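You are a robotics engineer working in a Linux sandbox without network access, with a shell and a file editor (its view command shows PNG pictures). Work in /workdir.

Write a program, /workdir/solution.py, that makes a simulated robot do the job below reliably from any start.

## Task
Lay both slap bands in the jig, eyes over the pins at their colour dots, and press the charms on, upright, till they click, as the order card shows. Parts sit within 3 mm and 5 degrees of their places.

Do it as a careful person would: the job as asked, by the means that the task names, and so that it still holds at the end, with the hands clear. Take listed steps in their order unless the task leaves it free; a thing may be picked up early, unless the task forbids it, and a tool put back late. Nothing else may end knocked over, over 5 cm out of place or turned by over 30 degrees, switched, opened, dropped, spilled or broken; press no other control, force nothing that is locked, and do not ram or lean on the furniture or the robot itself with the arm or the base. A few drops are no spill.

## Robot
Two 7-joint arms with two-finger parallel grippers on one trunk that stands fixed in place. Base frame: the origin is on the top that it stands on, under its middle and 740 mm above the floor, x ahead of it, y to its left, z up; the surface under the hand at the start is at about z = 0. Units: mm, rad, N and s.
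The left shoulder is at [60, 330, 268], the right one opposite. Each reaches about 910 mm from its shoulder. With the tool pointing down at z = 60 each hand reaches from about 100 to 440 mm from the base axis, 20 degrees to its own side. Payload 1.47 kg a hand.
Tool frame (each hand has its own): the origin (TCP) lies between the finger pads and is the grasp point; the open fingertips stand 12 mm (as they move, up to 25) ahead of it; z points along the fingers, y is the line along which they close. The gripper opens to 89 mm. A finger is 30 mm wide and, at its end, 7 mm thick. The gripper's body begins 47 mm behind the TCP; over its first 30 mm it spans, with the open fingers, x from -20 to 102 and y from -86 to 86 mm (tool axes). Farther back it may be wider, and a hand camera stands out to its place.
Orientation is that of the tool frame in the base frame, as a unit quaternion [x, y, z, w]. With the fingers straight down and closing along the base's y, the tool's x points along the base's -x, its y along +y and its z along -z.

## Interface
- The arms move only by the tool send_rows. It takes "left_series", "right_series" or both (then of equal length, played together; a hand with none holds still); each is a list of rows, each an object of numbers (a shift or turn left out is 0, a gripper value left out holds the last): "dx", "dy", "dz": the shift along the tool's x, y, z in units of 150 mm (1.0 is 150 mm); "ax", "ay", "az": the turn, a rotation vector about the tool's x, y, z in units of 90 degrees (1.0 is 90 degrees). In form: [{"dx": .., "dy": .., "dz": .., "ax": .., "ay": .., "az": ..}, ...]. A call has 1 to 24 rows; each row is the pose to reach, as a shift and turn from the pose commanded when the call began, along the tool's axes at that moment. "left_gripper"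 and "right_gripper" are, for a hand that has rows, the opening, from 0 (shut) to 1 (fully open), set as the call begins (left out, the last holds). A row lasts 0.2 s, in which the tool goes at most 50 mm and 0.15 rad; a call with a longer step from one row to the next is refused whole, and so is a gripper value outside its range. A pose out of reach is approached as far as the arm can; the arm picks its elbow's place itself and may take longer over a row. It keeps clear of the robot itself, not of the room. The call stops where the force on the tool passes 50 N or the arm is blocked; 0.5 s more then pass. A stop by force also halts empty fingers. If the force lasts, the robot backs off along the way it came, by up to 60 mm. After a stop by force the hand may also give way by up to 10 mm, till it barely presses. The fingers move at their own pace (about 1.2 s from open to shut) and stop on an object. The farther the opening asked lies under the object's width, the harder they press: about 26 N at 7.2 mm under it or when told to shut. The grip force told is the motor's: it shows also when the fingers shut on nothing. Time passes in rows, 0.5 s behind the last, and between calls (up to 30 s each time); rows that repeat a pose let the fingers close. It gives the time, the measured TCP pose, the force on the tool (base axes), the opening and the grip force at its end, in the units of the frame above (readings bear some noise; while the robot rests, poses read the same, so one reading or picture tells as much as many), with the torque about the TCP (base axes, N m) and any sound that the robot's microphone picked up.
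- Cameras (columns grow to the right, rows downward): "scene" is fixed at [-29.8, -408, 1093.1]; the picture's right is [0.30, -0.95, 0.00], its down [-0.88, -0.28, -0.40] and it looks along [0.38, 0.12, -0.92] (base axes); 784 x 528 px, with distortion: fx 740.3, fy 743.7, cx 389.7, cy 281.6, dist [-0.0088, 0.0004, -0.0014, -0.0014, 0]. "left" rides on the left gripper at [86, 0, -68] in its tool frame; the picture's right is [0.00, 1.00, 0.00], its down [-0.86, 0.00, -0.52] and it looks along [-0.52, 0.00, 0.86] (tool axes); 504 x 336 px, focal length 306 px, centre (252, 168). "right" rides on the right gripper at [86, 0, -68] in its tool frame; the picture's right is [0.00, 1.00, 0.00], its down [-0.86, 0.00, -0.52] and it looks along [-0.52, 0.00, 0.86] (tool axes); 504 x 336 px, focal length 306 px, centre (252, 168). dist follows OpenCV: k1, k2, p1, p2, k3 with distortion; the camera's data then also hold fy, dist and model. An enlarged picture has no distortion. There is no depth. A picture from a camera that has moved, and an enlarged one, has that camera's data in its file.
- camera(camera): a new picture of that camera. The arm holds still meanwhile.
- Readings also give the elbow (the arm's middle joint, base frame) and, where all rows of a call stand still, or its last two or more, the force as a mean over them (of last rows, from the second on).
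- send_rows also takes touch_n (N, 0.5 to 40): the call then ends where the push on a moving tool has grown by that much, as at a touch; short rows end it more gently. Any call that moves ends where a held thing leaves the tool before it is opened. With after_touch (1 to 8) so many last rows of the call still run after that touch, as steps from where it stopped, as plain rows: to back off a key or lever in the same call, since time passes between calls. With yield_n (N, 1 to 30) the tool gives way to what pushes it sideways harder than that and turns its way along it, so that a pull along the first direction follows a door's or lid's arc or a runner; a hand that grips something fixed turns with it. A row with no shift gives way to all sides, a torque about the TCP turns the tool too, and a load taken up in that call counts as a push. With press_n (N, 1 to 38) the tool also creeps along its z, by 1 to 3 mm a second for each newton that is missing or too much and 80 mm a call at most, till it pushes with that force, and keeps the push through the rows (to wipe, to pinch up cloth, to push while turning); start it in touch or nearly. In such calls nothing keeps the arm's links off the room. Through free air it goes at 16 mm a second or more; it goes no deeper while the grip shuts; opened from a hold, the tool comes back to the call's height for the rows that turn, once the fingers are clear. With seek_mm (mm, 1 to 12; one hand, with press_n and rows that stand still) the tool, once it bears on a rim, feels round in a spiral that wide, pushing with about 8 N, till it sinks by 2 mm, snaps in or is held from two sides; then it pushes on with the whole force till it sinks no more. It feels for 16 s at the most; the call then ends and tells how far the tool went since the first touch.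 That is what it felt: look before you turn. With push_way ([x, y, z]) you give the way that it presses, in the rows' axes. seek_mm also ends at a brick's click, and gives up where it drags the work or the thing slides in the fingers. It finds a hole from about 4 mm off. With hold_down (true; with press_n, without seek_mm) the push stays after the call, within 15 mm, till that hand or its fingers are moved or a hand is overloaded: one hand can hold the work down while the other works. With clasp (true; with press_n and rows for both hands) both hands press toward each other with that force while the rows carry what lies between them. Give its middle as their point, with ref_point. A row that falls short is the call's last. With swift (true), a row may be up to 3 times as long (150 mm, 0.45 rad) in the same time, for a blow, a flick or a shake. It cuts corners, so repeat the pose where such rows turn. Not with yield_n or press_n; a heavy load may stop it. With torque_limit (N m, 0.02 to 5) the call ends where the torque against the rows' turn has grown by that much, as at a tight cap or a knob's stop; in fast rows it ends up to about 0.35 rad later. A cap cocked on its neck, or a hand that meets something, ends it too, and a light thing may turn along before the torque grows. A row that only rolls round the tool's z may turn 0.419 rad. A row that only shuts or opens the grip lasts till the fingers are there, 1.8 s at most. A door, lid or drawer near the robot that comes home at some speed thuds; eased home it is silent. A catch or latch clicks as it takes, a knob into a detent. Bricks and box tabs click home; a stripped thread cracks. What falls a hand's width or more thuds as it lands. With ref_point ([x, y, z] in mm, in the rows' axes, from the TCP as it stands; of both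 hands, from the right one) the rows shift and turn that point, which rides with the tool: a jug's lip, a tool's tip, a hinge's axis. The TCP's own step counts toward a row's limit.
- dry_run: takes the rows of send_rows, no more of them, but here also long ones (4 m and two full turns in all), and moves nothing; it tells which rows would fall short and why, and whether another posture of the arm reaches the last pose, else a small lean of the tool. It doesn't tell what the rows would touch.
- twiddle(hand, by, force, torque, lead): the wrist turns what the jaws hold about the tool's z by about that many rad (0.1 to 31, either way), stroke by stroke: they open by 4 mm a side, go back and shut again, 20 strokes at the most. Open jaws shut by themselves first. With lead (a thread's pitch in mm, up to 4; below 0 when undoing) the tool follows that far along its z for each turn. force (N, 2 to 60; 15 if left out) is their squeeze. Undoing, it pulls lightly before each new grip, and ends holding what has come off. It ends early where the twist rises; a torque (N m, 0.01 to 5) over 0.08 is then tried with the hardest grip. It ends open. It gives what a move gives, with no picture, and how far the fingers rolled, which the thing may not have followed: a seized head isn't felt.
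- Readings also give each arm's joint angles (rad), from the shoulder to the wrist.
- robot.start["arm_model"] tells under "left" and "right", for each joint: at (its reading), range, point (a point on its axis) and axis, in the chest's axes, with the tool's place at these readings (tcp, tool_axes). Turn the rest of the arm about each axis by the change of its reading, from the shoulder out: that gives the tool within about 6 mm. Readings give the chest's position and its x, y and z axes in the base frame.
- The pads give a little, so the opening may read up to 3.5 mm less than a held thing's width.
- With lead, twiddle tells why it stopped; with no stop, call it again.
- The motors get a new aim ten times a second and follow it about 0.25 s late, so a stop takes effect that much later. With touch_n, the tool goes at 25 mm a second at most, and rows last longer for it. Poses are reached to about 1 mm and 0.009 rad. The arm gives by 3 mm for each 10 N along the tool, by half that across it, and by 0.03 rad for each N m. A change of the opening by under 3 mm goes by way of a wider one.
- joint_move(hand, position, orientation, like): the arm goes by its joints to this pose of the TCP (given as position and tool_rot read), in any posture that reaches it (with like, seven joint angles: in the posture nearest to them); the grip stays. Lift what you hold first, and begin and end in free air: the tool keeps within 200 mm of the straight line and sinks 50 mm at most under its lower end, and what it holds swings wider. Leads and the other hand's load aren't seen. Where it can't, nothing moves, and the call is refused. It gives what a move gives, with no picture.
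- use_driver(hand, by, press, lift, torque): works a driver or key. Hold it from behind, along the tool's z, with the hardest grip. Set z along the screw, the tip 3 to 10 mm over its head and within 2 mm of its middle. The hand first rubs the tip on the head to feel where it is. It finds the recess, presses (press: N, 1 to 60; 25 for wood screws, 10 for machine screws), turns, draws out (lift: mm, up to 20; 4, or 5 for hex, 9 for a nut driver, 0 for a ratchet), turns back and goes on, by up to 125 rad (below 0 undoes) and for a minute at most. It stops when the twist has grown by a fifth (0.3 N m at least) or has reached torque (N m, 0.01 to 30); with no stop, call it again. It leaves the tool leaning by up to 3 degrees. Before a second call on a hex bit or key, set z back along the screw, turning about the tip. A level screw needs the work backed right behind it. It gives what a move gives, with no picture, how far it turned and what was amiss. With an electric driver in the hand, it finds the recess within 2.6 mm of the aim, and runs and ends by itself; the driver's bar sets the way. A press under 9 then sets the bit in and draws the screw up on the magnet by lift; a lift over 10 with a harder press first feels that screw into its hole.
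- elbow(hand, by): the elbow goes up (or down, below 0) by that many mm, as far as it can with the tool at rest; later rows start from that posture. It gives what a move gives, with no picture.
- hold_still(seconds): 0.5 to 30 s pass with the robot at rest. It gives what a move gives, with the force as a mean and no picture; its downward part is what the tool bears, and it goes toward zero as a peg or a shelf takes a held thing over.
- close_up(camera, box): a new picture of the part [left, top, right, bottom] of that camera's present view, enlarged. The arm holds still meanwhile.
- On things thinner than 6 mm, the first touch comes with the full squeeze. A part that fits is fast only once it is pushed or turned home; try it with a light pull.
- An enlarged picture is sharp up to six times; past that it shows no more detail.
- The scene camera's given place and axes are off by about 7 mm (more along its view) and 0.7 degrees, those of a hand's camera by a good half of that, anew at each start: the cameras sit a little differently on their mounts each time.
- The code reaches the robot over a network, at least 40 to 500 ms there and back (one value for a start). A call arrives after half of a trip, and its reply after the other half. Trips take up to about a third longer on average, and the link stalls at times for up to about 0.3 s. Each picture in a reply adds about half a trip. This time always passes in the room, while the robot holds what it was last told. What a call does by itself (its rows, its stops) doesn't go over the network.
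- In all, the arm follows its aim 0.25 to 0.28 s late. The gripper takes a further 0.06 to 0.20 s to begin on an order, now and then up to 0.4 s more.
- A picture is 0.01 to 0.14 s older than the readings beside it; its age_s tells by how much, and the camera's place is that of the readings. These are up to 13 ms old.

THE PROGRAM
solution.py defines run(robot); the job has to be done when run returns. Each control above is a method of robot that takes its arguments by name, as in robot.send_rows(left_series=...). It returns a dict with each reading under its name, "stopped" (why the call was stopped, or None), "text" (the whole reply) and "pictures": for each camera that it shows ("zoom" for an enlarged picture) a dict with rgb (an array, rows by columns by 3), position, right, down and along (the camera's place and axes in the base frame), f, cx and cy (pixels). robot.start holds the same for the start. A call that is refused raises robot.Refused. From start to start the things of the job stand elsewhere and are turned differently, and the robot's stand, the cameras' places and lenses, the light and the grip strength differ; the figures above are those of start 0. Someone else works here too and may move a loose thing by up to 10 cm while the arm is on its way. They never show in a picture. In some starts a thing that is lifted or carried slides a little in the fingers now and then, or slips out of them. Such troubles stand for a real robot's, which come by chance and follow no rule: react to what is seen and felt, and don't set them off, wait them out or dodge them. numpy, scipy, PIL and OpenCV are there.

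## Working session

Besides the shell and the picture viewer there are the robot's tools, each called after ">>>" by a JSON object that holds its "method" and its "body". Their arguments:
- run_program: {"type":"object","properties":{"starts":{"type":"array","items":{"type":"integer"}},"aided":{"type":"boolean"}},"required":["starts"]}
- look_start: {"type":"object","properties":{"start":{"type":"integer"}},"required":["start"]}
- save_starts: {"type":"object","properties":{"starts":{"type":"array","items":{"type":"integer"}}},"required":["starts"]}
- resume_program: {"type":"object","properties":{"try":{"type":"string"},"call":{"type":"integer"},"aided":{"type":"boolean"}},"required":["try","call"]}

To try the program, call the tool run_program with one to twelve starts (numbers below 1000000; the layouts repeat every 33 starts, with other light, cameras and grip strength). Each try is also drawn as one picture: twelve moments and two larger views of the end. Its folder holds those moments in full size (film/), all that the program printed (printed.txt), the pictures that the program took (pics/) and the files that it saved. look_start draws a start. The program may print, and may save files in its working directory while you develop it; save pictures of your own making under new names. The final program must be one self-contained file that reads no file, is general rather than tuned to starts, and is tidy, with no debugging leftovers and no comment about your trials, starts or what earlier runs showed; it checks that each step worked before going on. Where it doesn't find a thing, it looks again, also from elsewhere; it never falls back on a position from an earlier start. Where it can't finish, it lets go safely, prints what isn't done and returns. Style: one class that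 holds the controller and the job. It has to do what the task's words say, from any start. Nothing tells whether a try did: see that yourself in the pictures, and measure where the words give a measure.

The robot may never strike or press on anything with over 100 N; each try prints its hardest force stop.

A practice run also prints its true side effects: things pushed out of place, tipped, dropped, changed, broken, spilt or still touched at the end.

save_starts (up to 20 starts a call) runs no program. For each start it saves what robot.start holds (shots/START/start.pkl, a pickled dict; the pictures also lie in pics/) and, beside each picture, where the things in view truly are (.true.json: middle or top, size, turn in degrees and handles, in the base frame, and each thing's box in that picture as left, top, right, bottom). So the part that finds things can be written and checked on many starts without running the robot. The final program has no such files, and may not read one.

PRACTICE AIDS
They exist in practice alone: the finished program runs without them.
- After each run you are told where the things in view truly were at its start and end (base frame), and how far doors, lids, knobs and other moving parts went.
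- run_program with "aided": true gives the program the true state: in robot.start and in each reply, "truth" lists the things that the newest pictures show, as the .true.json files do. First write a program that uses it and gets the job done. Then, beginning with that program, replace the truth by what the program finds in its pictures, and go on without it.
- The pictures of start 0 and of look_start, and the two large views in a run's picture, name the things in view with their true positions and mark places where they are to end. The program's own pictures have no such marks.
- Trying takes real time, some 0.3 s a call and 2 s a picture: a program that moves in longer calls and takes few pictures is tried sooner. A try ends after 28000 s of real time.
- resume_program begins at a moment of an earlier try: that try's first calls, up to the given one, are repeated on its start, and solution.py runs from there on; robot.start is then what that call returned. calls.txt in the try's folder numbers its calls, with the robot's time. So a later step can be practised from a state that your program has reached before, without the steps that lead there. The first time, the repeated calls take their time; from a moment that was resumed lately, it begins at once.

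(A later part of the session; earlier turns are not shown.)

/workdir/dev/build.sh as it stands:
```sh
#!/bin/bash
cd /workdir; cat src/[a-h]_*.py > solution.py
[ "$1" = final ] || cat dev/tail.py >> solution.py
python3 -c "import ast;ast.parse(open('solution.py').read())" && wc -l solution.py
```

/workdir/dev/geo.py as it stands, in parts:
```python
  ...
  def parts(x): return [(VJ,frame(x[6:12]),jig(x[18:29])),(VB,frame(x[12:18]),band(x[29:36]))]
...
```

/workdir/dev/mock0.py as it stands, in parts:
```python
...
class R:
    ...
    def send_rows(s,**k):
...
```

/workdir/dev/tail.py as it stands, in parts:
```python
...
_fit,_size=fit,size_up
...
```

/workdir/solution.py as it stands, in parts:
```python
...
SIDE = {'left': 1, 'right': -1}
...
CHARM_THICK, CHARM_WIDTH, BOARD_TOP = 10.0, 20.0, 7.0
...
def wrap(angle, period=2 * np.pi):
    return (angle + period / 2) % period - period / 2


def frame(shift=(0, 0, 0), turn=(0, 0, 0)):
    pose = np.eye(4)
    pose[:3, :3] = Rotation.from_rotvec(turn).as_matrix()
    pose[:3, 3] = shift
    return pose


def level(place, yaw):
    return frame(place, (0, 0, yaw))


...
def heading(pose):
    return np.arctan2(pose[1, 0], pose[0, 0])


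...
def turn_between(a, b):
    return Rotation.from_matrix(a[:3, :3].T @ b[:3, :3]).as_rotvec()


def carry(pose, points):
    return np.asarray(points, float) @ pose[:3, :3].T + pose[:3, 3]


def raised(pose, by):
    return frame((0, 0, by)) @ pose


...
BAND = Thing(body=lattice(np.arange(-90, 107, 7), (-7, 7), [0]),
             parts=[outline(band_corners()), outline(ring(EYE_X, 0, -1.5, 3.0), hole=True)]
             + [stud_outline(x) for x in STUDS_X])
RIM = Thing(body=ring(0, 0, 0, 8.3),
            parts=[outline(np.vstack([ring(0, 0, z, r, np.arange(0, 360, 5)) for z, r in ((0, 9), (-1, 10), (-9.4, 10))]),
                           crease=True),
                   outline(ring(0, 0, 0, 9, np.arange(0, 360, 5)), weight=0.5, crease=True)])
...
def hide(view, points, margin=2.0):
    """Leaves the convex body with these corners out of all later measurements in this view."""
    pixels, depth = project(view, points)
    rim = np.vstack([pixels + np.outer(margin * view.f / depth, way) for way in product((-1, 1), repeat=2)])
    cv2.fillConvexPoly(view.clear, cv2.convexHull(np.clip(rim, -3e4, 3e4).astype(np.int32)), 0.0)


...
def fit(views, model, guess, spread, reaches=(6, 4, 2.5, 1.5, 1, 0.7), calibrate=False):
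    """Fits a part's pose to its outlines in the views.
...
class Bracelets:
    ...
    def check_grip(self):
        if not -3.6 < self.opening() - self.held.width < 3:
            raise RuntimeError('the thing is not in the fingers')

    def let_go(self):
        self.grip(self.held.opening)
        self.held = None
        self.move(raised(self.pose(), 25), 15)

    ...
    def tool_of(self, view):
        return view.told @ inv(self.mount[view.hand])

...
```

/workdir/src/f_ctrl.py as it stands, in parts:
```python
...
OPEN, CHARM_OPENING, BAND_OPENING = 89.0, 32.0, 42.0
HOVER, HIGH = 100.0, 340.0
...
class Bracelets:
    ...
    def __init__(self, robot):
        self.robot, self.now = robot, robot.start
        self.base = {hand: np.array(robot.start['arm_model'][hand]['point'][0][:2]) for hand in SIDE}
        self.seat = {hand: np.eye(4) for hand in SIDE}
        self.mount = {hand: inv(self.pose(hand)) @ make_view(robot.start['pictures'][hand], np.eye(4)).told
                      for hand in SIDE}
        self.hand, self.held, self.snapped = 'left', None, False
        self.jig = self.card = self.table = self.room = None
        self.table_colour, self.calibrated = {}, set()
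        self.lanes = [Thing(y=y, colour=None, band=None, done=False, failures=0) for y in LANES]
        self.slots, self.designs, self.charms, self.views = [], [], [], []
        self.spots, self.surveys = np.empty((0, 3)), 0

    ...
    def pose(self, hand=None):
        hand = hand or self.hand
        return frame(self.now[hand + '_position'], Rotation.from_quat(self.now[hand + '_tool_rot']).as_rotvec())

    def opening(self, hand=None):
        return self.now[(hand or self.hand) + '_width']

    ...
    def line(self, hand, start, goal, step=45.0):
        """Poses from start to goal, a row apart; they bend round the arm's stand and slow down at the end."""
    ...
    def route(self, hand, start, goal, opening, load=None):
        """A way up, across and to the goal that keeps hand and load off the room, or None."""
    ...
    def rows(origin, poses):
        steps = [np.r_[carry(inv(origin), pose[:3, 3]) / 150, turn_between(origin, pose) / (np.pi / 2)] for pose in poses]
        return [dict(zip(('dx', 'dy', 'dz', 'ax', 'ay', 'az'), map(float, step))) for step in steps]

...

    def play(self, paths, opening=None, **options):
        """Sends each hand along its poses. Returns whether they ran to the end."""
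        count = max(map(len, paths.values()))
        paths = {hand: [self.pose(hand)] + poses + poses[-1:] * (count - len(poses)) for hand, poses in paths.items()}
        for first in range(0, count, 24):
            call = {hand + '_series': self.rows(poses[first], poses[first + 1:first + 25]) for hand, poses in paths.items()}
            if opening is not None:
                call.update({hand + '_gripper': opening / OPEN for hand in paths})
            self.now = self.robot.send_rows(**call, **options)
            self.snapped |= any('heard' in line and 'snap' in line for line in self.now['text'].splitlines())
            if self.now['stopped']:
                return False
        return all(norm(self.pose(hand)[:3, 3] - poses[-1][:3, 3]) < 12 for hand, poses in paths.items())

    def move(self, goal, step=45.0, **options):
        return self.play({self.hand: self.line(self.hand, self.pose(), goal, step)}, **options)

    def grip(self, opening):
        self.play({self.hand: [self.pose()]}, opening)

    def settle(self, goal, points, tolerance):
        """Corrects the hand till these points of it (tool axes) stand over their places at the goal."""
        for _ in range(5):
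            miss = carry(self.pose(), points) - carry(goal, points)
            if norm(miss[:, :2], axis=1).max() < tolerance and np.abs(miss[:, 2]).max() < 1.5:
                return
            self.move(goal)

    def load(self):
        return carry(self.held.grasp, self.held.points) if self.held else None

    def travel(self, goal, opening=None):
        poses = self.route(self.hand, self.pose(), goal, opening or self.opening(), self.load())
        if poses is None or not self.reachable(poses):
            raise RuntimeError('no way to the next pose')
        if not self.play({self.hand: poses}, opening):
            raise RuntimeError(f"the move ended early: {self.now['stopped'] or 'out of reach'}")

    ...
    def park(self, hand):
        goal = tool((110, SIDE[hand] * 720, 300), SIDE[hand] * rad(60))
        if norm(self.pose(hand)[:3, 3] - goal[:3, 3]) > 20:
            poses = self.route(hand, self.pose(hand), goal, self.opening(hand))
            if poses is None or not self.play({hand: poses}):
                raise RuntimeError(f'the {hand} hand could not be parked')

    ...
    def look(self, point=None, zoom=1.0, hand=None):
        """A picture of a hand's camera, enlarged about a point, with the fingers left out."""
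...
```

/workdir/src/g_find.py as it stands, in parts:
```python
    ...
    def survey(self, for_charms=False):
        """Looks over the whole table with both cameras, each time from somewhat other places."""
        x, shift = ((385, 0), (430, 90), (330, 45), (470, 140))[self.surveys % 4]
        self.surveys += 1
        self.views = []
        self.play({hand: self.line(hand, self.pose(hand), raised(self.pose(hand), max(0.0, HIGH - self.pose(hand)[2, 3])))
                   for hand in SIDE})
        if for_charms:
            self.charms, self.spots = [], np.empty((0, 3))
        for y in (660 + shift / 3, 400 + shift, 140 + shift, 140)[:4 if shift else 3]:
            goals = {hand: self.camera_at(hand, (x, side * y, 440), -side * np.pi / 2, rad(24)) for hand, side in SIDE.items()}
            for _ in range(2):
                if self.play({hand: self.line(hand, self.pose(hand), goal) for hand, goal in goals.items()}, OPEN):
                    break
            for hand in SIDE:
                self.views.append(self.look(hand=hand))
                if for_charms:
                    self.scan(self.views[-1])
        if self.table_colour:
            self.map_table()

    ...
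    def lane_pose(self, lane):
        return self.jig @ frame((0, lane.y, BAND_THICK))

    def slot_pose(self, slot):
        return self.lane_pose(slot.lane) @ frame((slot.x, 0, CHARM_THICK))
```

```bash
cd /workdir; cp -r src src_v1; python3 - <<'EOF'
import re
p='src/f_ctrl.py';s=open(p).read()
s=s.replace("""        self.hand, self.held, self.snapped = 'left', None, False
""","""        self.aim = {hand: self.pose(hand) for hand in SIDE}
        self.hand, self.held, self.snapped = 'left', None, False
""")
a=s.index("    def play(self");b=s.index("    def load(self)")
s=s[:a]+'''    def play(self, paths, opening=None, **options):
        """Sends each hand along its poses. Returns whether they ran to the end."""
        count = max(map(len, paths.values()))
        paths = {hand: [self.aim[hand]] + poses + poses[-1:] * (count - len(poses)) for hand, poses in paths.items()}
        for first in range(0, count, 24):
            call = {hand + '_series': self.rows(poses[first], poses[first + 1:first + 25]) for hand, poses in paths.items()}
            if opening is not None:
                call.update({hand + '_gripper': opening / OPEN for hand in paths})
            self.now = self.robot.send_rows(**call, **options)
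            self.snapped |= any('heard' in line and 'snap' in line for line in self.now['text'].splitlines())
            if self.now['stopped']:
                break
        for hand, poses in paths.items():
            self.follow(hand, poses[-1], unsure=self.now['stopped'] or 'press_n' in options)
        return not self.now['stopped'] and all(norm(self.pose(hand)[:3, 3] - poses[-1][:3, 3]) < 12 for hand, poses in paths.items())

    def follow(self, hand, goal, unsure):
        """Updates the pose about which the hand's landings scatter; short moves average the scatter out."""
        miss = carry(inv(goal), self.pose(hand)[:3, 3])
        share = 1.0 if unsure or norm(miss) > 3 else min(1.0, 0.4 + norm(goal[:3, 3] - self.aim[hand][:3, 3]) / 200)
        self.aim[hand] = goal @ frame(share * miss, share * turn_between(goal, self.pose(hand)))

    def move(self, goal, step=45.0, **options):
        return self.play({self.hand: self.line(self.hand, self.aim[self.hand], goal, step)}, **options)

    def grip(self, opening):
        self.play({self.hand: [self.aim[self.hand]]}, opening)

    def settle(self, goal, points, tolerance):
        """Corrects the hand till these points of it (tool axes) stand over their places at the goal."""
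        for _ in range(3):
            if norm((carry(self.aim[self.hand], points) - carry(goal, points))[:, :2], axis=1).max() > tolerance:
                self.move(goal)

'''+s[b:]
s=s.replace("poses = self.route(self.hand, self.pose(), goal, opening or self.opening(), self.load())","poses = self.route(self.hand, self.aim[self.hand], goal, opening or self.opening(), self.load())")
s=s.replace("poses = self.route(hand, self.pose(hand), goal, self.opening(hand))","poses = self.route(hand, self.aim[hand], goal, self.opening(hand))")
open(p,'w').write(s)
p='src/g_find.py';s=open(p).read()
s=s.replace("self.line(hand, self.pose(hand), raised(self.pose(hand), max(0.0, HIGH - self.pose(hand)[2, 3])))","self.line(hand, self.aim[hand], raised(self.aim[hand], max(0.0, HIGH - self.aim[hand][2, 3])))")
s=s.replace("self.line(hand, self.pose(hand), goal)","self.line(hand, self.aim[hand], goal)")
open(p,'w').write(s)
EOF
cat > dev/x_phys.py <<'EOF'

# ---- experiment ----
class Done(Exception): pass
_B=Bracelets
class Bracelets(_B):
    count=0
    def rep(self,tag):
        h=self.hand;r=self.now
        print('X',tag,r[h+'_position'],round(np.degrees(heading(self.pose())),1),'F',r[h+'_wrist_force'],'M',r[h+'_moment'],r[h+'_width'],(r['stopped'] or '')[:50])
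    def seat_band(self,lane):
        rng=np.random.default_rng(int(abs(self.now['time'])*10))
        mv=self.move;st=self.settle;a=rng.uniform(0,6.3);off=frame((1.6*np.cos(a),1.6*np.sin(a),0))
        self.settle=lambda g,p,t:st(off@g,p,t)
        def m(g,step=45.,**o):
            return mv(off@g if o.get('touch_n')==3.0 else g,step,**o)
        self.move=m
        try: ok=_B.seat_band(self,lane)
        finally: del self.move,self.settle
        self.rep(f'band down ok={ok} off={off[:2,3].round(1)}')
        if self.pose()[2,3]>47.3:
            self.play({self.hand:[self.aim[self.hand]]*2},press_n=4.0,seek_mm=3.0);self.rep('band seek')
            print('X',self.now['text'].split('\n')[-2:])
        return self.pose()[2,3]<47.5
    def seen(self,charm,stud,turn,tag):
        view=self.look(stud[:3,3],3.5);fold=2*np.pi/charm.design.folds
        f=max((_fit([view],charm.model,level(stud[:3,3],heading(stud)+turn+rad(d)),(2,2,2,1,1,8),(2.0,1.2,.7,.5,.4)) for d in range(-30,31,10)),key=lambda r:r.score)
        e=wrap(heading(f.pose)-heading(stud),fold)
        print('X seen',tag,carry(inv(stud),f.pose[:3,3]).round(1),round(np.degrees(e),1),round(f.score,2));return e
    def press_charm(self,charm,plan):
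        slot=plan.slot;k=Bracelets.count;Bracelets.count+=1
        yaw,dx,dy=[(4,0,0),(8,0,0),(0,1.8,0),(20,0,0),(0,0,1.8),(-12,0,0),(0,-3,1),(0,0,0)][k]
        self.travel(raised(plan.release,48));self.check_grip()
        guess=self.pose()@self.held.grasp;view=self.look(guess[:3,3],4.0)
        found=fit([view],charm.model,guess,(2,1,1.5,1.5,2,2),(2.0,1.2,.7,.5,.4))
        self.held.grasp=inv(self.tool_of(view))@found.pose
        stud=self.slot_pose(slot)
        view=self.look(carry(stud,(0,0,-10))+30*self.pose()[:3,0],1.6);hide(view,carry(found.pose,RIM.parts[0].points))
        for other in self.slots:
            if other.done: hide(view,carry(self.slot_pose(other),RIM.parts[0].points),1.0)
        band=fit([view],BAND,self.lane_pose(slot.lane),(2,2,1,.2,.2,.7),(4,2.5,1.5,1,.7))
        stud=band.pose@frame((slot.x,0,CHARM_THICK));fold=2*np.pi/charm.design.folds
        turn=np.round(wrap(heading(found.pose)-heading(stud))/fold)*fold
        true=level(stud[:3,3],heading(stud)+turn)@inv(self.held.grasp)
        seated=level(carry(stud,(dx,dy,0)),heading(stud)+turn+rad(yaw))@inv(self.held.grasp)
        print('X ---- charm',k,'design',[d is charm.design for d in self.designs].index(True),'x',slot.x,'yaw',yaw,dx,dy,'grasp',self.held.grasp[:3,3].round(1),'seat z',round(seated[2,3],1))
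        self.move(raised(seated,8),15);self.settle(raised(seated,8),[self.held.grasp[:3,3]],0.4);self.snapped=False
        self.move(raised(seated,-5),3,touch_n=14.0);self.rep(f'pressed snap={self.snapped}')
        if not self.snapped:
            self.play({self.hand:[self.aim[self.hand]]*3},press_n=20.0,seek_mm=3.0);self.rep(f'seek snap={self.snapped}')
            print('X',self.now['text'].split('\n')[-2:])
        v=self.look(stud[:3,3],4.0);f=_fit([v],charm.model,self.pose()@self.held.grasp,(2,1,1.5,1.5,2,6),(2.0,1.2,.7,.5,.4))
        print('X in fingers yaw',round(np.degrees(wrap(heading(f.pose)-heading(stud),fold)),1),round(f.score,2))
        held=self.held;self.let_go();self.move(raised(true,48))
        e=self.seen(charm,stud,turn,'after press');slot.done=True
        if abs(e)>rad(2.5) or k==2:
            t=-e if k!=2 else rad(10)
            about=lambda a:frame(stud[:3,3])@level((0,0,0),a)@frame(-stud[:3,3])@raised(true,1)
            self.move(raised(about(0),14),30);self.move(about(0),7,touch_n=5.);self.grip(12);self.rep('regrip')
            for a in np.linspace(0,t,4)[1:]:
                self.move(about(a),torque_limit=0.35);self.rep(f'twist {np.degrees(a):.1f}')
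                if self.now['stopped']:break
            self.grip(32);self.move(raised(self.pose(),25),15);self.move(raised(true,48));self.seen(charm,stud,turn,'after twist')
        if k==7:
            self.move(raised(true,14),30);self.move(true,7,touch_n=5.);self.grip(12)
            for z in (2,4,7,12):
                self.move(raised(true,z),3,touch_n=25.);self.rep(f'pull {z}');self.look()
            self.move(true,3,touch_n=6.);self.grip(32);self.move(raised(true,48));self.seen(charm,stud,turn,'after pull')
            raise Done()
EOF
dev/build.sh; cat dev/x_phys.py >> solution.py
```

```text
1424 solution.py
```

>>> {"method": "run_program", "body": {"starts": [2,3,7,11,21]}}

```text
start 2: the program ran to its end; ended at 745 s after 692 calls; force stops 0; side effects: none; picture: runs/013_start2/film.png
truly, at the start (base frame, mm): band jig middle [283.0, -198.0, 14.0], turned -13.0 degrees; slap band middle [183.0, 34.0, 18.0], turned -56.0 degrees; slap band middle [164.0, -562.0, 18.0], turned -100.0 degrees; heart charm middle [464.0, -588.0, 5.0], turned 30.0 degrees; letter m charm middle [294.0, 233.0, 5.0], turned 154.0 degrees; letter a charm middle [353.0, -588.0, 12.0], turned 73.0 degrees; letter m charm middle [518.0, 95.0, 5.0], turned -109.0 degrees; letter a charm middle [283.0, -577.0, 12.0], turned -5.0 degrees; letter n charm middle [447.0, -46.0, 5.0], turned -79.0 degrees; heart charm middle [470.0, -465.0, 5.0], turned 128.0 degrees; star charm middle [325.0, 50.0, 12.0], turned -59.0 degrees; letter b charm middle [168.0, -717.0, 5.0], turned -88.0 degrees; letter r charm middle [408.0, 55.0, 12.0], turned -104.0 degrees; letter v charm middle [298.0, 118.0, 12.0], turned 105.0 degrees; letter o charm middle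 [285.0, -459.0, 12.0], turned 45.0 degrees; star charm middle [326.0, -1.0, 12.0], turned -100.0 degrees
truly, at the end (base frame, mm): band jig middle [284.0, -202.0, 14.0], turned -14.0 degrees; slap band middle [292.0, -167.0, 22.0], turned -14.0 degrees; slap band middle [275.0, -237.0, 22.0], turned -14.0 degrees; heart charm middle [464.0, -588.0, 5.0], turned 30.0 degrees; letter m charm middle [300.0, -169.0, 28.0], turned -15.0 degrees; letter m charm middle [518.0, 95.0, 5.0], turned -109.0 degrees; letter n charm middle [354.0, -183.0, 28.0], turned -14.0 degrees; heart charm middle [219.0, -148.0, 28.0], turned -14.0 degrees; star charm middle [365.0, -260.0, 28.0], turned -70.0 degrees; letter r charm middle [256.0, -232.0, 28.0], turned -14.0 degrees; star charm middle [202.0, -218.0, 28.0], turned -158.0 degrees; band rest middle [183.0, 34.0, 8.0], turned -56.0 degrees; letter p charm middle [381.0, -1.0, 12.0], turned -37.0 degrees; beading board middle [353.0, 50.0, 4.0], turned -90.0 degrees; order card middle [579.0, -192.0, 133.0], turned -90.0 degrees; beading board middle [336.0, -534.0, 4.0], turned -89.0 degrees
Setback: the band does not lie in its lane
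Setback: the charm could not be brought into a good grasp

real 2332 sim 744.4

start 3: the program ran to its end; ended at 1092 s after 662 calls; force stops 1, the hardest at 50 N; side effects: none; picture: runs/013_start3/film.png
truly, at the start (base frame, mm): band jig middle [321.0, 292.0, 14.0], turned -173.0 degrees; slap band middle [169.0, 520.0, 18.0], turned -79.0 degrees; slap band middle [172.0, -1.0, 18.0], turned -125.0 degrees; heart charm middle [441.0, -155.0, 5.0], turned -1.0 degrees; letter m charm middle [488.0, 658.0, 5.0], turned -40.0 degrees; letter a charm middle [375.0, -102.0, 12.0], turned -27.0 degrees; letter m charm middle [337.0, 699.0, 5.0], turned -160.0 degrees; letter a charm middle [311.0, -134.0, 12.0], turned 121.0 degrees; letter n charm middle [458.0, 458.0, 5.0], turned -155.0 degrees; heart charm middle [553.0, 36.0, 5.0], turned -38.0 degrees; star charm middle [316.0, 531.0, 12.0], turned -58.0 degrees; letter b charm middle [327.0, -220.0, 5.0], turned -122.0 degrees; letter r charm middle [452.0, 519.0, 5.0], turned 138.0 degrees; letter a charm middle [317.0, -54.0, 12.0], turned -66.0 degrees; letter v charm middle [287.0, 596.0, 12.0], turned 53.0 degrees; letter o charm middle [289.0, -1.0, 12.0], turned -87.0 degrees
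truly, at the end (base frame, mm): band jig middle [315.0, 292.0, 14.0], turned -176.0 degrees; slap band middle [318.0, 257.0, 22.0], turned -176.0 degrees; slap band middle [314.0, 317.0, 24.0], turned -170.0 degrees; letter m charm middle [488.0, 658.0, 5.0], turned -40.0 degrees; letter m charm middle [337.0, 699.0, 5.0], turned -160.0 degrees; letter a charm middle [282.0, 254.0, 28.0], turned -176.0 degrees; letter n charm middle [254.0, 252.0, 28.0], turned -175.0 degrees; heart charm middle [393.0, 262.0, 28.0], turned -176.0 degrees; star charm middle [219.0, 329.0, 30.0], turned 10.0 degrees; letter r charm middle [452.0, 519.0, 5.0], turned 138.0 degrees; letter a charm middle [337.0, 258.0, 28.0], turned -177.0 degrees; letter v charm middle [270.0, 331.0, 28.0], turned -54.0 degrees; letter o charm middle [250.0, 329.0, 25.0], turned 43.0 degrees; star charm middle [389.0, 331.0, 29.0], turned -99.0 degrees; letter p charm middle [373.0, 481.0, 12.0], turned -36.0 degrees; beading board middle [344.0, 532.0, 4.0], turned -89.0 degrees
Setback: the band does not lie in its lane
Setback: no hand can take this charm
Setback: the thing is not in the fingers

real 2987 sim 1091.4

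start 7: the program ran to its end; ended at 344 s after 395 calls; force stops 0; side effects: none; picture: runs/013_start7/film.png
truly, at the start (base frame, mm): band jig middle [283.0, -216.0, 14.0], turned -162.0 degrees; slap band middle [205.0, 64.0, 18.0], turned -105.0 degrees; slap band middle [138.0, -541.0, 18.0], turned -70.0 degrees; heart charm middle [406.0, -644.0, 12.0], turned 132.0 degrees; letter m charm middle [481.0, 83.0, 5.0], turned -97.0 degrees; letter a charm middle [381.0, -601.0, 12.0], turned -30.0 degrees; letter m charm middle [401.0, 145.0, 12.0], turned 120.0 degrees; letter a charm middle [290.0, -613.0, 9.0], turned -120.0 degrees; letter n charm middle [455.0, -5.0, 5.0], turned 46.0 degrees; heart charm middle [472.0, -430.0, 5.0], turned 8.0 degrees; star charm middle [325.0, 50.0, 12.0], turned -59.0 degrees; letter b charm middle [249.0, -552.0, 5.0], turned -9.0 degrees; letter r charm middle [522.0, 27.0, 5.0], turned 36.0 degrees; letter a charm middle [325.0, -550.0, 12.0], turned -68.0 degrees; letter v charm middle [326.0, 102.0, 12.0], turned -64.0 degrees; letter o charm middle [339.0, -488.0, 12.0], turned -134.0 degrees
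truly, at the end (base frame, mm): band jig middle [283.0, -216.0, 14.0], turned -162.0 degrees; slap band middle [294.0, -250.0, 22.0], turned -162.0 degrees; slap band middle [138.0, -541.0, 18.0], turned -70.0 degrees; heart charm middle [406.0, -644.0, 12.0], turned 132.0 degrees; letter m charm middle [286.0, -253.0, 28.0], turned -162.0 degrees; letter a charm middle [381.0, -601.0, 12.0], turned -30.0 degrees; letter m charm middle [339.0, -235.0, 28.0], turned -152.0 degrees; letter a charm middle [290.0, -613.0, 9.0], turned -120.0 degrees; letter n charm middle [233.0, -270.0, 28.0], turned 18.0 degrees; heart charm middle [472.0, -430.0, 5.0], turned 8.0 degrees; star charm middle [325.0, 50.0, 12.0], turned -59.0 degrees; letter b charm middle [249.0, -552.0, 5.0], turned -9.0 degrees; letter r charm middle [522.0, 27.0, 5.0], turned 36.0 degrees; letter a charm middle [325.0, -550.0, 12.0], turned -68.0 degrees; letter v charm middle [326.0, 102.0, 12.0], turned -64.0 degrees; letter o charm middle [339.0, -488.0, 12.0], turned -134.0 degrees
Setback: no hand reaches both the band and its lane
Setback: no hand reaches both the band and its lane
Setback: no hand reaches both the band and its lane
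Setback: no hand reaches both the band and its lane
Setback: no hand reaches both the band and its lane
Setback: no hand can take this charm
Setback: no hand can take this charm
Setback: no hand can take this charm
Not done: band 2, charm 1 of band 1, charm 3 of band 1, charm 5 of band 1, charm 7 of band 1, charm 1 of band 2, charm 2 of band 2, charm 3 of band 2, charm 4 of band 2, charm 5 of band 2, charm 6 of band 2, charm 7 of band 2
real 1063 sim 344.0

start 11: the program ran to its end; ended at 622 s after 578 calls; force stops 0; side effects: none; picture: runs/013_start11/film.png
truly, at the start (base frame, mm): band jig middle [303.0, -250.0, 14.0], turned -90.0 degrees; slap band middle [146.0, -23.0, 18.0], turned -110.0 degrees; slap band middle [134.0, -531.0, 18.0], turned -110.0 degrees; heart charm middle [455.0, -719.0, 5.0], turned 61.0 degrees; letter m charm middle [577.0, 70.0, 5.0], turned 154.0 degrees; letter a charm middle [362.0, -608.0, 12.0], turned -32.0 degrees; letter m charm middle [507.0, 55.0, 5.0], turned 76.0 degrees; letter a charm middle [285.0, -594.0, 12.0], turned 17.0 degrees; letter n charm middle [442.0, -109.0, 5.0], turned 94.0 degrees; heart charm middle [432.0, -377.0, 5.0], turned -132.0 degrees; star charm middle [312.0, 52.0, 12.0], turned 30.0 degrees; letter b charm middle [292.0, -646.0, 12.0], turned -25.0 degrees; letter r charm middle [512.0, 97.0, 5.0], turned 94.0 degrees; letter a charm middle [300.0, -522.0, 12.0], turned -173.0 degrees; letter v charm middle [345.0, 137.0, 12.0], turned -178.0 degrees; letter o charm middle [252.0, -477.0, 5.0], turned 148.0 degrees
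truly, at the end (base frame, mm): band jig middle [296.0, -240.0, 14.0], turned -88.0 degrees; slap band middle [332.0, -239.0, 22.0], turned -88.0 degrees; slap band middle [261.0, -241.0, 22.0], turned -88.0 degrees; heart charm middle [455.0, -719.0, 5.0], turned 61.0 degrees; letter m charm middle [577.0, 70.0, 5.0], turned 154.0 degrees; letter a charm middle [362.0, -608.0, 12.0], turned -32.0 degrees; letter m charm middle [330.0, -261.0, 28.0], turned -104.0 degrees; letter a charm middle [335.0, -290.0, 28.0], turned -76.0 degrees; letter n charm middle [428.0, -184.0, 5.0], turned 95.0 degrees; heart charm middle [332.0, -176.0, 28.0], turned -83.0 degrees; star charm middle [312.0, 52.0, 12.0], turned 30.0 degrees; letter b charm middle [292.0, -646.0, 12.0], turned -25.0 degrees; letter r charm middle [512.0, 97.0, 5.0], turned 94.0 degrees; letter a charm middle [341.0, -229.0, 28.0], turned -87.0 degrees; letter v charm middle [345.0, 137.0, 12.0], turned -178.0 degrees; letter o charm middle [252.0, -477.0, 5.0], turned 148.0 degrees
nded early: stopped in row 7 (left hand): the held thing left the tool; the commanded pose is now the measured one
Setback: the move ended early: stopped in row 11 (right hand): the held thing left the tool; the commanded pose is now the measured one
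Setback: the band does not lie in its lane
Setback: the band does not lie in its lane
Setback: the band does not lie in its lane
Setback: the band does not lie in its lane
Setback: the thing is not in the fingers
Setback: no hand can take this charm
Not done: band 2, charm 2 of band 1, charm 6 of band 1, charm 7 of band 1, charm 1 of band 2, charm 2 of band 2, charm 3 of band 2, charm 4 of band 2, charm 5 of band 2, charm 6 of band 2, charm 7 of band 2
real 2007 sim 621.7

start 21: the program ran to its end; ended at 612 s after 622 calls; force stops 0; side effects: none; picture: runs/013_start21/film.png
truly, at the start (base frame, mm): band jig middle [331.0, -163.0, 14.0], turned 39.0 degrees; slap band middle [144.0, 153.0, 18.0], turned -91.0 degrees; slap band middle [231.0, -452.0, 18.0], turned -89.0 degrees; heart charm middle [513.0, -599.0, 5.0], turned -35.0 degrees; letter m charm middle [516.0, 134.0, 5.0], turned -59.0 degrees; letter a charm middle [521.0, -492.0, 5.0], turned 91.0 degrees; letter m charm middle [364.0, 243.0, 12.0], turned -131.0 degrees; letter a charm middle [357.0, -565.0, 12.0], turned 171.0 degrees; letter n charm middle [454.0, 48.0, 5.0], turned -112.0 degrees; heart charm middle [460.0, -427.0, 5.0], turned 148.0 degrees; star charm middle [310.0, 191.0, 12.0], turned -59.0 degrees; letter r charm middle [449.0, 150.0, 5.0], turned -176.0 degrees; letter a charm middle [299.0, -464.0, 12.0], turned 130.0 degrees; letter v charm middle [227.0, 97.0, 5.0], turned 4.0 degrees; letter o charm middle [324.0, -391.0, 12.0], turned -96.0 degrees; star charm middle [326.0, 143.0, 12.0], turned -115.0 degrees
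truly, at the end (base frame, mm): band jig middle [332.0, -167.0, 14.0], turned 39.0 degrees; slap band middle [144.0, 153.0, 18.0], turned -91.0 degrees; slap band middle [354.0, -196.0, 22.0], turned 39.0 degrees; heart charm middle [513.0, -599.0, 5.0], turned -35.0 degrees; letter m charm middle [516.0, 134.0, 5.0], turned -59.0 degrees; letter a charm middle [521.0, -492.0, 5.0], turned 91.0 degrees; letter m charm middle [364.0, 243.0, 12.0], turned -131.0 degrees; letter a charm middle [358.0, -564.0, 12.0], turned 171.0 degrees; letter n charm middle [454.0, 48.0, 5.0], turned -112.0 degrees; heart charm middle [460.0, -427.0, 5.0], turned 148.0 degrees; star charm middle [426.0, -138.0, 29.0], turned -105.0 degrees; letter b charm middle [317.0, -225.0, 28.0], turned -142.0 degrees; letter r charm middle [339.0, -208.0, 28.0], turned 39.0 degrees; letter a charm middle [361.0, -191.0, 28.0], turned 48.0 degrees; letter v charm middle [383.0, -173.0, 28.0], turned 39.0 degrees; letter o charm middle [404.0, -156.0, 28.0], turned -139.0 degrees
Setback: no hand reaches both the band and its lane
Setback: no hand reaches both the band and its lane
Setback: no hand reaches both the band and its lane
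Setback: no hand reaches both the band and its lane
Setback: no hand reaches both the band and its lane
Setback: the move ended early: stopped in row 3 (right hand): the held thing left the tool; the commanded pose is now the measured one
Not done: band 1, charm 1 of band 1, charm 2 of band 1, charm 3 of band 1, charm 4 of band 1, charm 5 of band 1, charm 6 of band 1, charm 7 of band 1
real 1864 sim 612.3
```

```bash
cd /workdir; for s in 2 21; do echo "== $s"; grep -E "^X|^Setback|^misses" runs/013_start$s/log.txt | sed -e 's/stopped in row/STOP/' -e "s/'chest axes[^']*', //" | cut -c1-210; done
```

```text
== 2
X band down ok=False off=[1.4 0.8] [295.6, -163.2, 52.5] -13.4 F [-0.3, -0.3, -0.9] M [0.01, 0.0, 0.01] 24.5 STOP 2 (left hand): the force on the too
X band seek [293.1, -163.3, 45.1] -13.0 F [0.1, -0.8, 1.2] M [-0.03, -0.02, 0.03] 25.2 STOP 2 (left hand): it sank and bears ag
X ['head pan, tilt: [-0.489, 1.096]', 'STOP 2 (left hand): it sank and bears again, or is held from two sides; the commanded pose is now the measured one']
misses [[0.49, 0.21, 0.42], [0.49, 0.55, 0.77]]
X band down ok=False off=[-0.2 -1.6] [277.0, -235.8, 51.1] -13.1 F [-0.7, -0.8, 0.0] M [0.05, -0.01, 0.02] 24.8 STOP 3 (right hand): the force on the to
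X band seek [273.5, -234.7, 45.4] -15.6 F [0.2, -0.3, -0.1] M [-0.02, 0.01, 0.08] 25.3 STOP 2 (right hand): it sank and bears a
X ['head pan, tilt: [-0.489, 1.096]', 'STOP 2 (right hand): it sank and bears again, or is held from two sides; the commanded pose is now the measured one']
misses [[-0.19, 0.2, 0.41], [-0.21, -0.47, 2.78]]
Setback: the band does not lie in its lane
misses [[-0.19, 0.11, -0.35], [-0.19, -0.55, -0.62]]
X ---- charm 0 design 4 x -76.0 yaw 4 0 0 grasp [-0.7  0.1 19.1] seat z 52.2
X pressed snap=True [201.7, -214.8, 50.8] 169.4 F [0.8, 0.0, 7.3] M [0.02, 0.0, 0.03] 19.6 
X in fingers yaw 4.2 0.95
X seen after press [ 0.2  0.2 -0.1] 4.1 0.77
X regrip [200.6, -215.8, 53.2] 165.3 F [0.5, 0.6, 0.0] M [-0.01, -0.02, 0.0] 20.3 
X twist -1.4 [201.0, -214.9, 53.3] 164.3 F [0.0, -0.1, 0.3] M [-0.02, 0.03, 0.04] 20.3 
X twist -2.8 [200.5, -214.8, 54.2] 162.6 F [1.9, -1.6, 0.1] M [-0.04, -0.06, 0.0] 20.3 
X twist -4.1 [200.4, -214.7, 53.6] 161.2 F [2.7, -2.4, -0.3] M [-0.02, 0.0, 0.01] 20.3 
X seen after twist [-0.1  0.1 -0. ] 0.3 0.78
X ---- charm 1 design 3 x 64.0 yaw 8 0 0 grasp [ 1.2  0.2 16.2] seat z 49.5
X pressed snap=True [356.5, -182.7, 49.3] 173.1 F [-1.3, 3.0, 9.6] M [0.02, 0.07, -0.02] 20.0 
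X in fingers yaw 7.5 0.99
X seen after press [-0.8 -0.9  0.7] 7.6 0.77
X regrip [356.7, -181.4, 51.0] 165.5 F [-0.4, -2.1, 0.3] M [0.02, 0.04, 0.01] 19.4 
X twist -2.5 [357.5, -182.6, 50.7] 163.0 F [-2.6, 1.3, 1.2] M [0.04, 0.05, 0.04] 19.4 
X twist -5.1 [356.8, -182.0, 50.9] 160.2 F [-0.3, -1.2, 0.9] M [-0.08, -0.02, 0.02] 19.4 
X twist -7.6 [357.0, -182.2, 50.9] 157.7 F [-0.8, 0.3, 2.8] M [0.04, 0.02, -0.01] 19.4 
X seen after twist [-0.3  0.2  1.1] -0.0 0.77
X ---- charm 2 design 4 x 92.0 yaw 0 1.8 0 grasp [-7.3  0.1 19.6] seat z 53.0
X pressed snap=True [358.4, -257.9, 50.9] 165.7 F [-0.5, 1.0, 2.6] M [0.02, 0.0, 0.0] 19.7 
X in fingers yaw -0.1 0.96
X seen after press [ 1.2 -1.   0. ] 0.0 0.78
X regrip [356.0, -256.3, 53.9] 165.7 F [0.0, -0.4, 0.0] M [-0.01, 0.0, 0.0] 20.0 
X twist 3.3 [356.0, -256.5, 54.1] 168.9 F [0.2, -0.7, 0.2] M [0.01, 0.0, -0.05] 20.0 
X twist 6.7 [356.3, -256.6, 54.4] 172.3 F [0.3, -0.9, -0.4] M [0.0, -0.04, -0.05] 20.0 
X twist 10.0 [355.7, -257.2, 54.5] 175.8 F [-0.6, -0.6, -0.4] M [-0.03, 0.01, -0.02] 20.0 
X seen after twist [ 0.9  0.1 -0. ] 10.5 0.8
X ---- charm 3 design 6 x -20.0 yaw 20 0 0 grasp [-1.6  0.  19.1] seat z 52.8
X pressed snap=False [257.4, -232.1, 56.9] 5.3 F [-0.7, -0.1, 0.3] M [0.0, 0.01, 0.02] 19.8 STOP 6 (left hand): the force on the too
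X seek snap=True [254.0, -229.1, 52.3] 5.5 F [-1.0, 0.0, 1.4] M [-0.03, -0.02, -0.01] 19.8 STOP 3 (left hand): it sank and bears ag
X ['heard: snap', 'STOP 3 (left hand): it sank and bears again, or is held from two sides; the commanded pose is now the measured one']
X in fingers yaw 20.2 1.0
X seen after press [0.8 0.4 0.9] 19.9 0.98
X regrip [257.3, -230.6, 53.8] -14.6 F [1.2, 0.2, 0.0] M [0.0, 0.02, 0.01] 20.0 
X twist -6.6 [257.1, -231.1, 53.9] -21.1 F [-0.1, 0.8, -0.3] M [0.04, -0.02, 0.02] 20.0 
X twist -13.2 [257.1, -231.1, 53.9] -27.7 F [0.0, -0.2, 1.4] M [0.01, 0.03, 0.01] 20.0 
X twist -19.9 [255.8, -230.8, 53.9] -34.7 F [0.5, -0.3, -0.9] M [-0.01, 0.0, 0.01] 20.0 
X seen after twist [-0.2  0.1  0.9] -0.2 0.98
X ---- charm 4 design 7 x 36.0 yaw 0 0 1.8 grasp [-1.6  0.2 19.6] seat z 53.8
X pressed snap=False [314.0, -244.9, 55.8] -14.5 F [0.9, 2.6, 11.0] M [0.11, 0.0, 0.0] 19.9 
X seek snap=True [308.9, -244.0, 53.4] -14.5 F [0.2, 0.0, 1.7] M [0.03, -0.05, 0.01] 19.9 STOP 3 (left hand): it sank and bears ag
X ['heard: snap', 'STOP 3 (left hand): it sank and bears again, or is held from two sides; the commanded pose is now the measured one']
X in fingers yaw -0.5 1.0
X seen after press [ 1.7 -0.1  2.1] -0.6 0.95
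Setback: the charm could not be brought into a good grasp
X ---- charm 5 design 1 x 8.0 yaw -12 0 0 grasp [-0.9 -0.2 18.1] seat z 51.0
X pressed snap=False [303.1, -169.0, 50.8] -44.0 F [-1.8, -2.6, 11.8] M [-0.07, 0.05, -0.02] 19.8 
X seek snap=False [301.8, -167.4, 48.3] -43.1 F [-1.4, 0.3, 2.0] M [-0.01, 0.06, -0.02] 19.7 STOP 3 (right hand): it sank and bears a
X ['head pan, tilt: [-0.489, 1.096]', 'STOP 3 (right hand): it sank and bears again, or is held from two sides; the commanded pose is now the measured one']
X in fingers yaw -15.4 0.49
X seen after press [ 1.5 -0.1  2. ] -17.7 0.95
X regrip [302.0, -168.7, 52.4] -32.4 F [0.4, 0.3, 0.8] M [0.06, -0.03, -0.01] 20.1 
X twist 5.9 [302.1, -168.5, 51.9] -26.4 F [0.9, 2.3, -0.7] M [0.08, -0.05, -0.06] 20.1 
X twist 11.8 [302.0, -168.5, 52.1] -20.5 F [1.2, 2.9, -0.3] M [0.09, -0.03, -0.04] 20.1 
X twist 17.7 [301.5, -168.1, 51.9] -14.7 F [3.0, 1.6, 0.2] M [0.06, -0.1, -0.02] 20.1 
X seen after twist [ 0.2 -1.2  0.2] -1.2 0.95
X ---- charm 6 design 8 x 64.0 yaw 0 -3 1 grasp [-2.  -0.2 19.1] seat z 52.0
X pressed snap=True [336.5, -251.2, 51.4] -15.2 F [-3.2, -0.2, 8.2] M [-0.03, 0.13, 0.05] 20.0 
X in fingers yaw 1.9 1.0
X seen after press [0.6 0.4 0.5] -24.4 0.99
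X regrip [338.6, -253.0, 53.0] -15.1 F [-1.2, 0.6, -0.2] M [-0.03, 0.04, -0.02] 19.8 
X twist 8.1 [338.4, -252.9, 53.3] -6.9 F [0.7, 2.6, 0.3] M [0.08, -0.03, 0.02] 19.8 
X twist 16.3 [338.4, -252.4, 53.2] 0.7 F [-0.2, 0.9, 1.1] M [0.04, -0.05, -0.22] 19.8 
X twist 24.4 [338.6, -253.1, 53.1] 9.3 F [-0.9, 2.3, 0.8] M [0.01, -0.02, -0.11] 19.8 
X seen after twist [ 1.7 -1.   0.7] -6.8 1.0
X ---- charm 7 design 0 x -76.0 yaw 0 0 0 grasp [-0.1 -0.2 19.2] seat z 52.2
X pressed snap=False [219.8, -149.4, 56.9] -14.8 F [0.2, -0.3, -0.2] M [-0.04, 0.03, 0.01] 20.0 STOP 4 (right hand): the force on the to
X seek snap=True [219.1, -148.4, 52.7] -14.8 F [-0.4, 0.0, 3.1] M [-0.06, 0.0, 0.02] 20.0 STOP 3 (right hand): it sank and bears a
X ['heard: snap', 'STOP 3 (right hand): it sank and bears again, or is held from two sides; the commanded pose is now the measured one']
X in fingers yaw -0.0 1.0
X seen after press [ 1.4 -0.5  1.2] -0.1 0.91
X pull 2 [219.5, -148.8, 53.5] -14.8 F [0.2, 0.3, 0.5] M [0.0, 0.01, -0.02] 20.2 
X pull 4 [220.5, -149.2, 56.1] -14.8 F [-0.2, -0.1, -0.1] M [0.02, 0.03, 0.01] 20.2 
X pull 7 [219.5, -149.2, 59.3] -14.8 F [0.1, 0.9, -0.2] M [-0.01, 0.04, -0.01] 20.2 
X pull 12 [219.3, -149.7, 64.6] -14.8 F [0.4, 0.7, -0.8] M [0.02, 0.02, -0.04] 20.2 
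X seen after pull [0.3 0.1 1.3] -0.3 0.92
== 21
Setback: no hand reaches both the band and its lane
Setback: no hand reaches both the band and its lane
Setback: no hand reaches both the band and its lane
Setback: no hand reaches both the band and its lane
Setback: no hand reaches both the band and its lane
X band down ok=False off=[0.4 1.5] [356.9, -190.6, 52.2] 38.6 F [0.1, -0.7, -0.1] M [-0.01, 0.0, -0.02] 25.0 STOP 2 (right hand): the force on the to
X band seek [355.6, -190.6, 45.2] 38.5 F [-0.7, 0.6, 0.4] M [0.01, 0.02, 0.05] 25.0 STOP 2 (right hand): it sank and bears a
X ['STOP 2 (right hand): it sank and bears again, or is held from two sides; the commanded pose is now the measured one']
misses [[0.38, -0.64, -0.24], [0.38, -0.15, -1.08]]
X ---- charm 0 design 8 x 64.0 yaw 4 0 0 grasp [-0.9 -0.7 17.7] seat z 50.7
X pressed snap=False [406.5, -151.3, 53.8] 43.2 F [-1.3, 0.5, 2.0] M [0.02, 0.02, -0.02] 20.0 STOP 6 (right hand): the force on the to
X seek snap=True [404.2, -151.1, 50.1] 43.1 F [-1.5, -0.4, 1.7] M [0.01, -0.01, 0.05] 20.0 STOP 3 (right hand): it sank and bears a
X ['heard: snap', 'STOP 3 (right hand): it sank and bears again, or is held from two sides; the commanded pose is now the measured one']
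X in fingers yaw 2.6 1.0
X seen after press [ 1.1 -0.4  1.4] 9.8 0.98
X regrip [406.5, -150.6, 52.0] 38.9 F [-1.7, 2.5, 0.5] M [0.06, 0.04, 0.04] 19.9 
X twist -3.3 [406.4, -150.9, 52.0] 35.7 F [-2.1, 2.5, 0.8] M [0.09, 0.08, 0.02] 19.9 
X twist -6.6 [406.4, -151.5, 52.0] 32.6 F [-2.7, 3.0, 2.5] M [0.11, 0.18, -0.03] 19.9 
X twist -9.8 [406.5, -152.0, 52.2] 29.2 F [-1.5, 2.1, 2.2] M [0.11, 0.04, 0.03] 19.9 
X seen after twist [ 0.4 -1.   1.4] 9.9 0.97
X ---- charm 1 design 7 x 36.0 yaw 8 0 0 grasp [-4.3 -0.7 17.7] seat z 51.3
X pressed snap=True [385.1, -167.1, 50.5] 46.2 F [-1.8, -3.3, 0.0] M [-0.06, 0.08, 0.0] 19.9 STOP 6 (right hand): the force on the to
X in fingers yaw 7.9 1.0
X seen after press [ 1.3 -0.   1.5] 7.5 0.9
X regrip [387.0, -167.4, 52.4] 38.2 F [-0.3, 0.4, 0.6] M [-0.01, 0.01, 0.01] 19.7 
X twist -2.5 [386.5, -167.8, 52.4] 36.0 F [-0.5, 1.4, 2.9] M [-0.01, 0.06, 0.01] 19.7 
X twist -5.0 [386.4, -168.1, 52.4] 33.0 F [0.9, 0.8, 1.7] M [-0.03, 0.01, -0.02] 19.7 
X twist -7.5 [386.9, -168.1, 52.4] 30.8 F [-0.8, 1.5, -0.1] M [0.06, 0.0, 0.03] 19.7 
X seen after twist [ 0.9 -0.9  1.8] 0.0 0.89
X ---- charm 2 design 2 x 8.0 yaw 0 1.8 0 grasp [ 0.1 -0.6 19.3] seat z 51.6
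X pressed snap=False [364.8, -186.9, 57.6] 38.8 F [-0.5, -0.5, 1.9] M [0.01, 0.02, 0.02] 20.2 STOP 4 (right hand): the force on the to
X seek snap=True [360.1, -186.8, 52.9] 38.9 F [-0.3, -0.3, 0.6] M [0.03, -0.06, 0.02] 20.2 STOP 3 (right hand): it sank and bears a
X ['heard: snap', 'STOP 3 (right hand): it sank and bears again, or is held from two sides; the commanded pose is now the measured one']
X in fingers yaw -0.3 0.99
X seen after press [1.4 0.5 1.5] -0.3 0.99
X regrip [361.7, -187.2, 52.6] 39.0 F [-2.6, 0.6, 2.4] M [0.01, 0.06, 0.01] 20.1 
X twist 3.3 [362.0, -187.7, 52.6] 41.8 F [-2.4, 3.4, 0.0] M [0.09, 0.12, -0.06] 20.1 
X twist 6.7 [361.5, -188.4, 53.0] 45.6 F [-1.2, 4.4, -0.4] M [0.09, 0.06, -0.01] 20.1 
X twist 10.0 [361.9, -188.9, 52.6] 48.7 F [-1.4, 3.3, 0.0] M [0.1, 0.04, 0.02] 20.1 
X seen after twist [ 0.4 -1.5  1.5] 9.3 1.0
X ---- charm 3 design 4 x -76.0 yaw 20 0 0 grasp [-0.3 -0.7 19.8] seat z 52.9
X pressed snap=False [298.5, -241.0, 54.9] 56.9 F [1.3, 0.0, 1.5] M [0.03, 0.01, -0.01] 19.8 STOP 6 (right hand): the force on the to
X seek snap=True [294.4, -242.7, 50.2] 56.8 F [0.6, -0.1, 1.6] M [0.03, -0.05, -0.02] 19.8 STOP 3 (right hand): it sank and bears a
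X ['heard: snap', 'STOP 3 (right hand): it sank and bears again, or is held from two sides; the commanded pose is now the measured one']
X in fingers yaw 20.1 0.95
X seen after press [-1.2  0.4 -1.7] 20.2 0.96
X regrip [299.3, -241.3, 53.4] 36.9 F [-3.5, 1.5, 4.4] M [0.01, 0.11, 0.0] 19.6 
X twist -6.7 [298.3, -241.6, 53.7] 30.0 F [2.3, 1.9, -0.3] M [0.06, -0.09, -0.01] 19.6 
X twist -13.4 [297.4, -241.6, 55.1] 23.2 F [2.9, 1.0, 0.4] M [0.0, -0.04, 0.05] 19.6 
X twist -20.2 [297.7, -241.9, 53.6] 16.8 F [1.6, 0.1, 0.1] M [-0.02, 0.02, 0.03] 19.6 
X seen after twist [-2.4 -0.9 -1.8] 0.6 0.95
X ---- charm 4 design 6 x -20.0 yaw 0 0 1.8 grasp [ 0.1 -0.7 17.2] seat z 49.5
X pressed snap=True [338.7, -207.4, 50.0] 39.5 F [0.0, -0.5, 1.0] M [0.01, -0.02, 0.02] 20.0 STOP 6 (right hand): the force on the to
X in fingers yaw 0.7 0.97
X seen after press [1.9 0.4 1.5] 0.6 0.97
X ---- charm 5 design 4 x 92.0 yaw -12 0 0 grasp [ 5.1 -0.6 18.9] seat z 51.8
X pressed snap=False [426.4, -139.3, 53.7] 27.4 F [-0.8, -2.0, 12.4] M [0.02, 0.02, -0.01] 19.4 
X seek snap=False [422.0, -139.5, 51.2] 31.4 F [-3.6, -2.7, 9.7] M [0.07, -0.12, 0.13] 19.4 
X ['chest position: [0.0, 0.0, 267.9]', 'chest axes: [[1.0, 0.0, 0.0001], [0.0, 1.0, 0.0], [-0.0001, 0.0, 1.0]]']
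X in fingers yaw -8.7 0.93
X seen after press [-0.4  0.2  0.7] -8.5 0.92
X regrip [424.9, -140.0, 52.9] 39.3 F [-2.1, 2.1, 0.3] M [0.05, 0.06, 0.01] 20.0 
X twist 2.8 [424.7, -140.2, 53.0] 42.1 F [-1.9, 2.1, 0.8] M [0.05, 0.04, 0.02] 20.0 
X twist 5.7 [424.5, -140.7, 53.0] 44.8 F [-1.3, 2.3, 0.5] M [0.05, 0.05, 0.02] 20.0 
X twist 8.5 [424.6, -140.6, 52.7] 47.9 F [-3.2, 2.8, 2.7] M [0.05, 0.07, -0.05] 20.0 
X seen after twist [-1.  -0.   0.7] 1.0 0.89
Setback: the move ended early: STOP 3 (right hand): the held thing left the tool; the commanded pose is now the measured one
X ---- charm 6 design 5 x -48.0 yaw 0 -3 1 grasp [ 1.1 -0.7 17.4] seat z 49.7
X pressed snap=True [315.9, -226.3, 51.0] 38.1 F [0.7, 2.6, 1.4] M [0.08, -0.06, 0.03] 20.0 STOP 5 (right hand): the force on the to
X in fingers yaw -0.3 1.0
X seen after press [1.  0.1 2.4] 0.0 0.99
```

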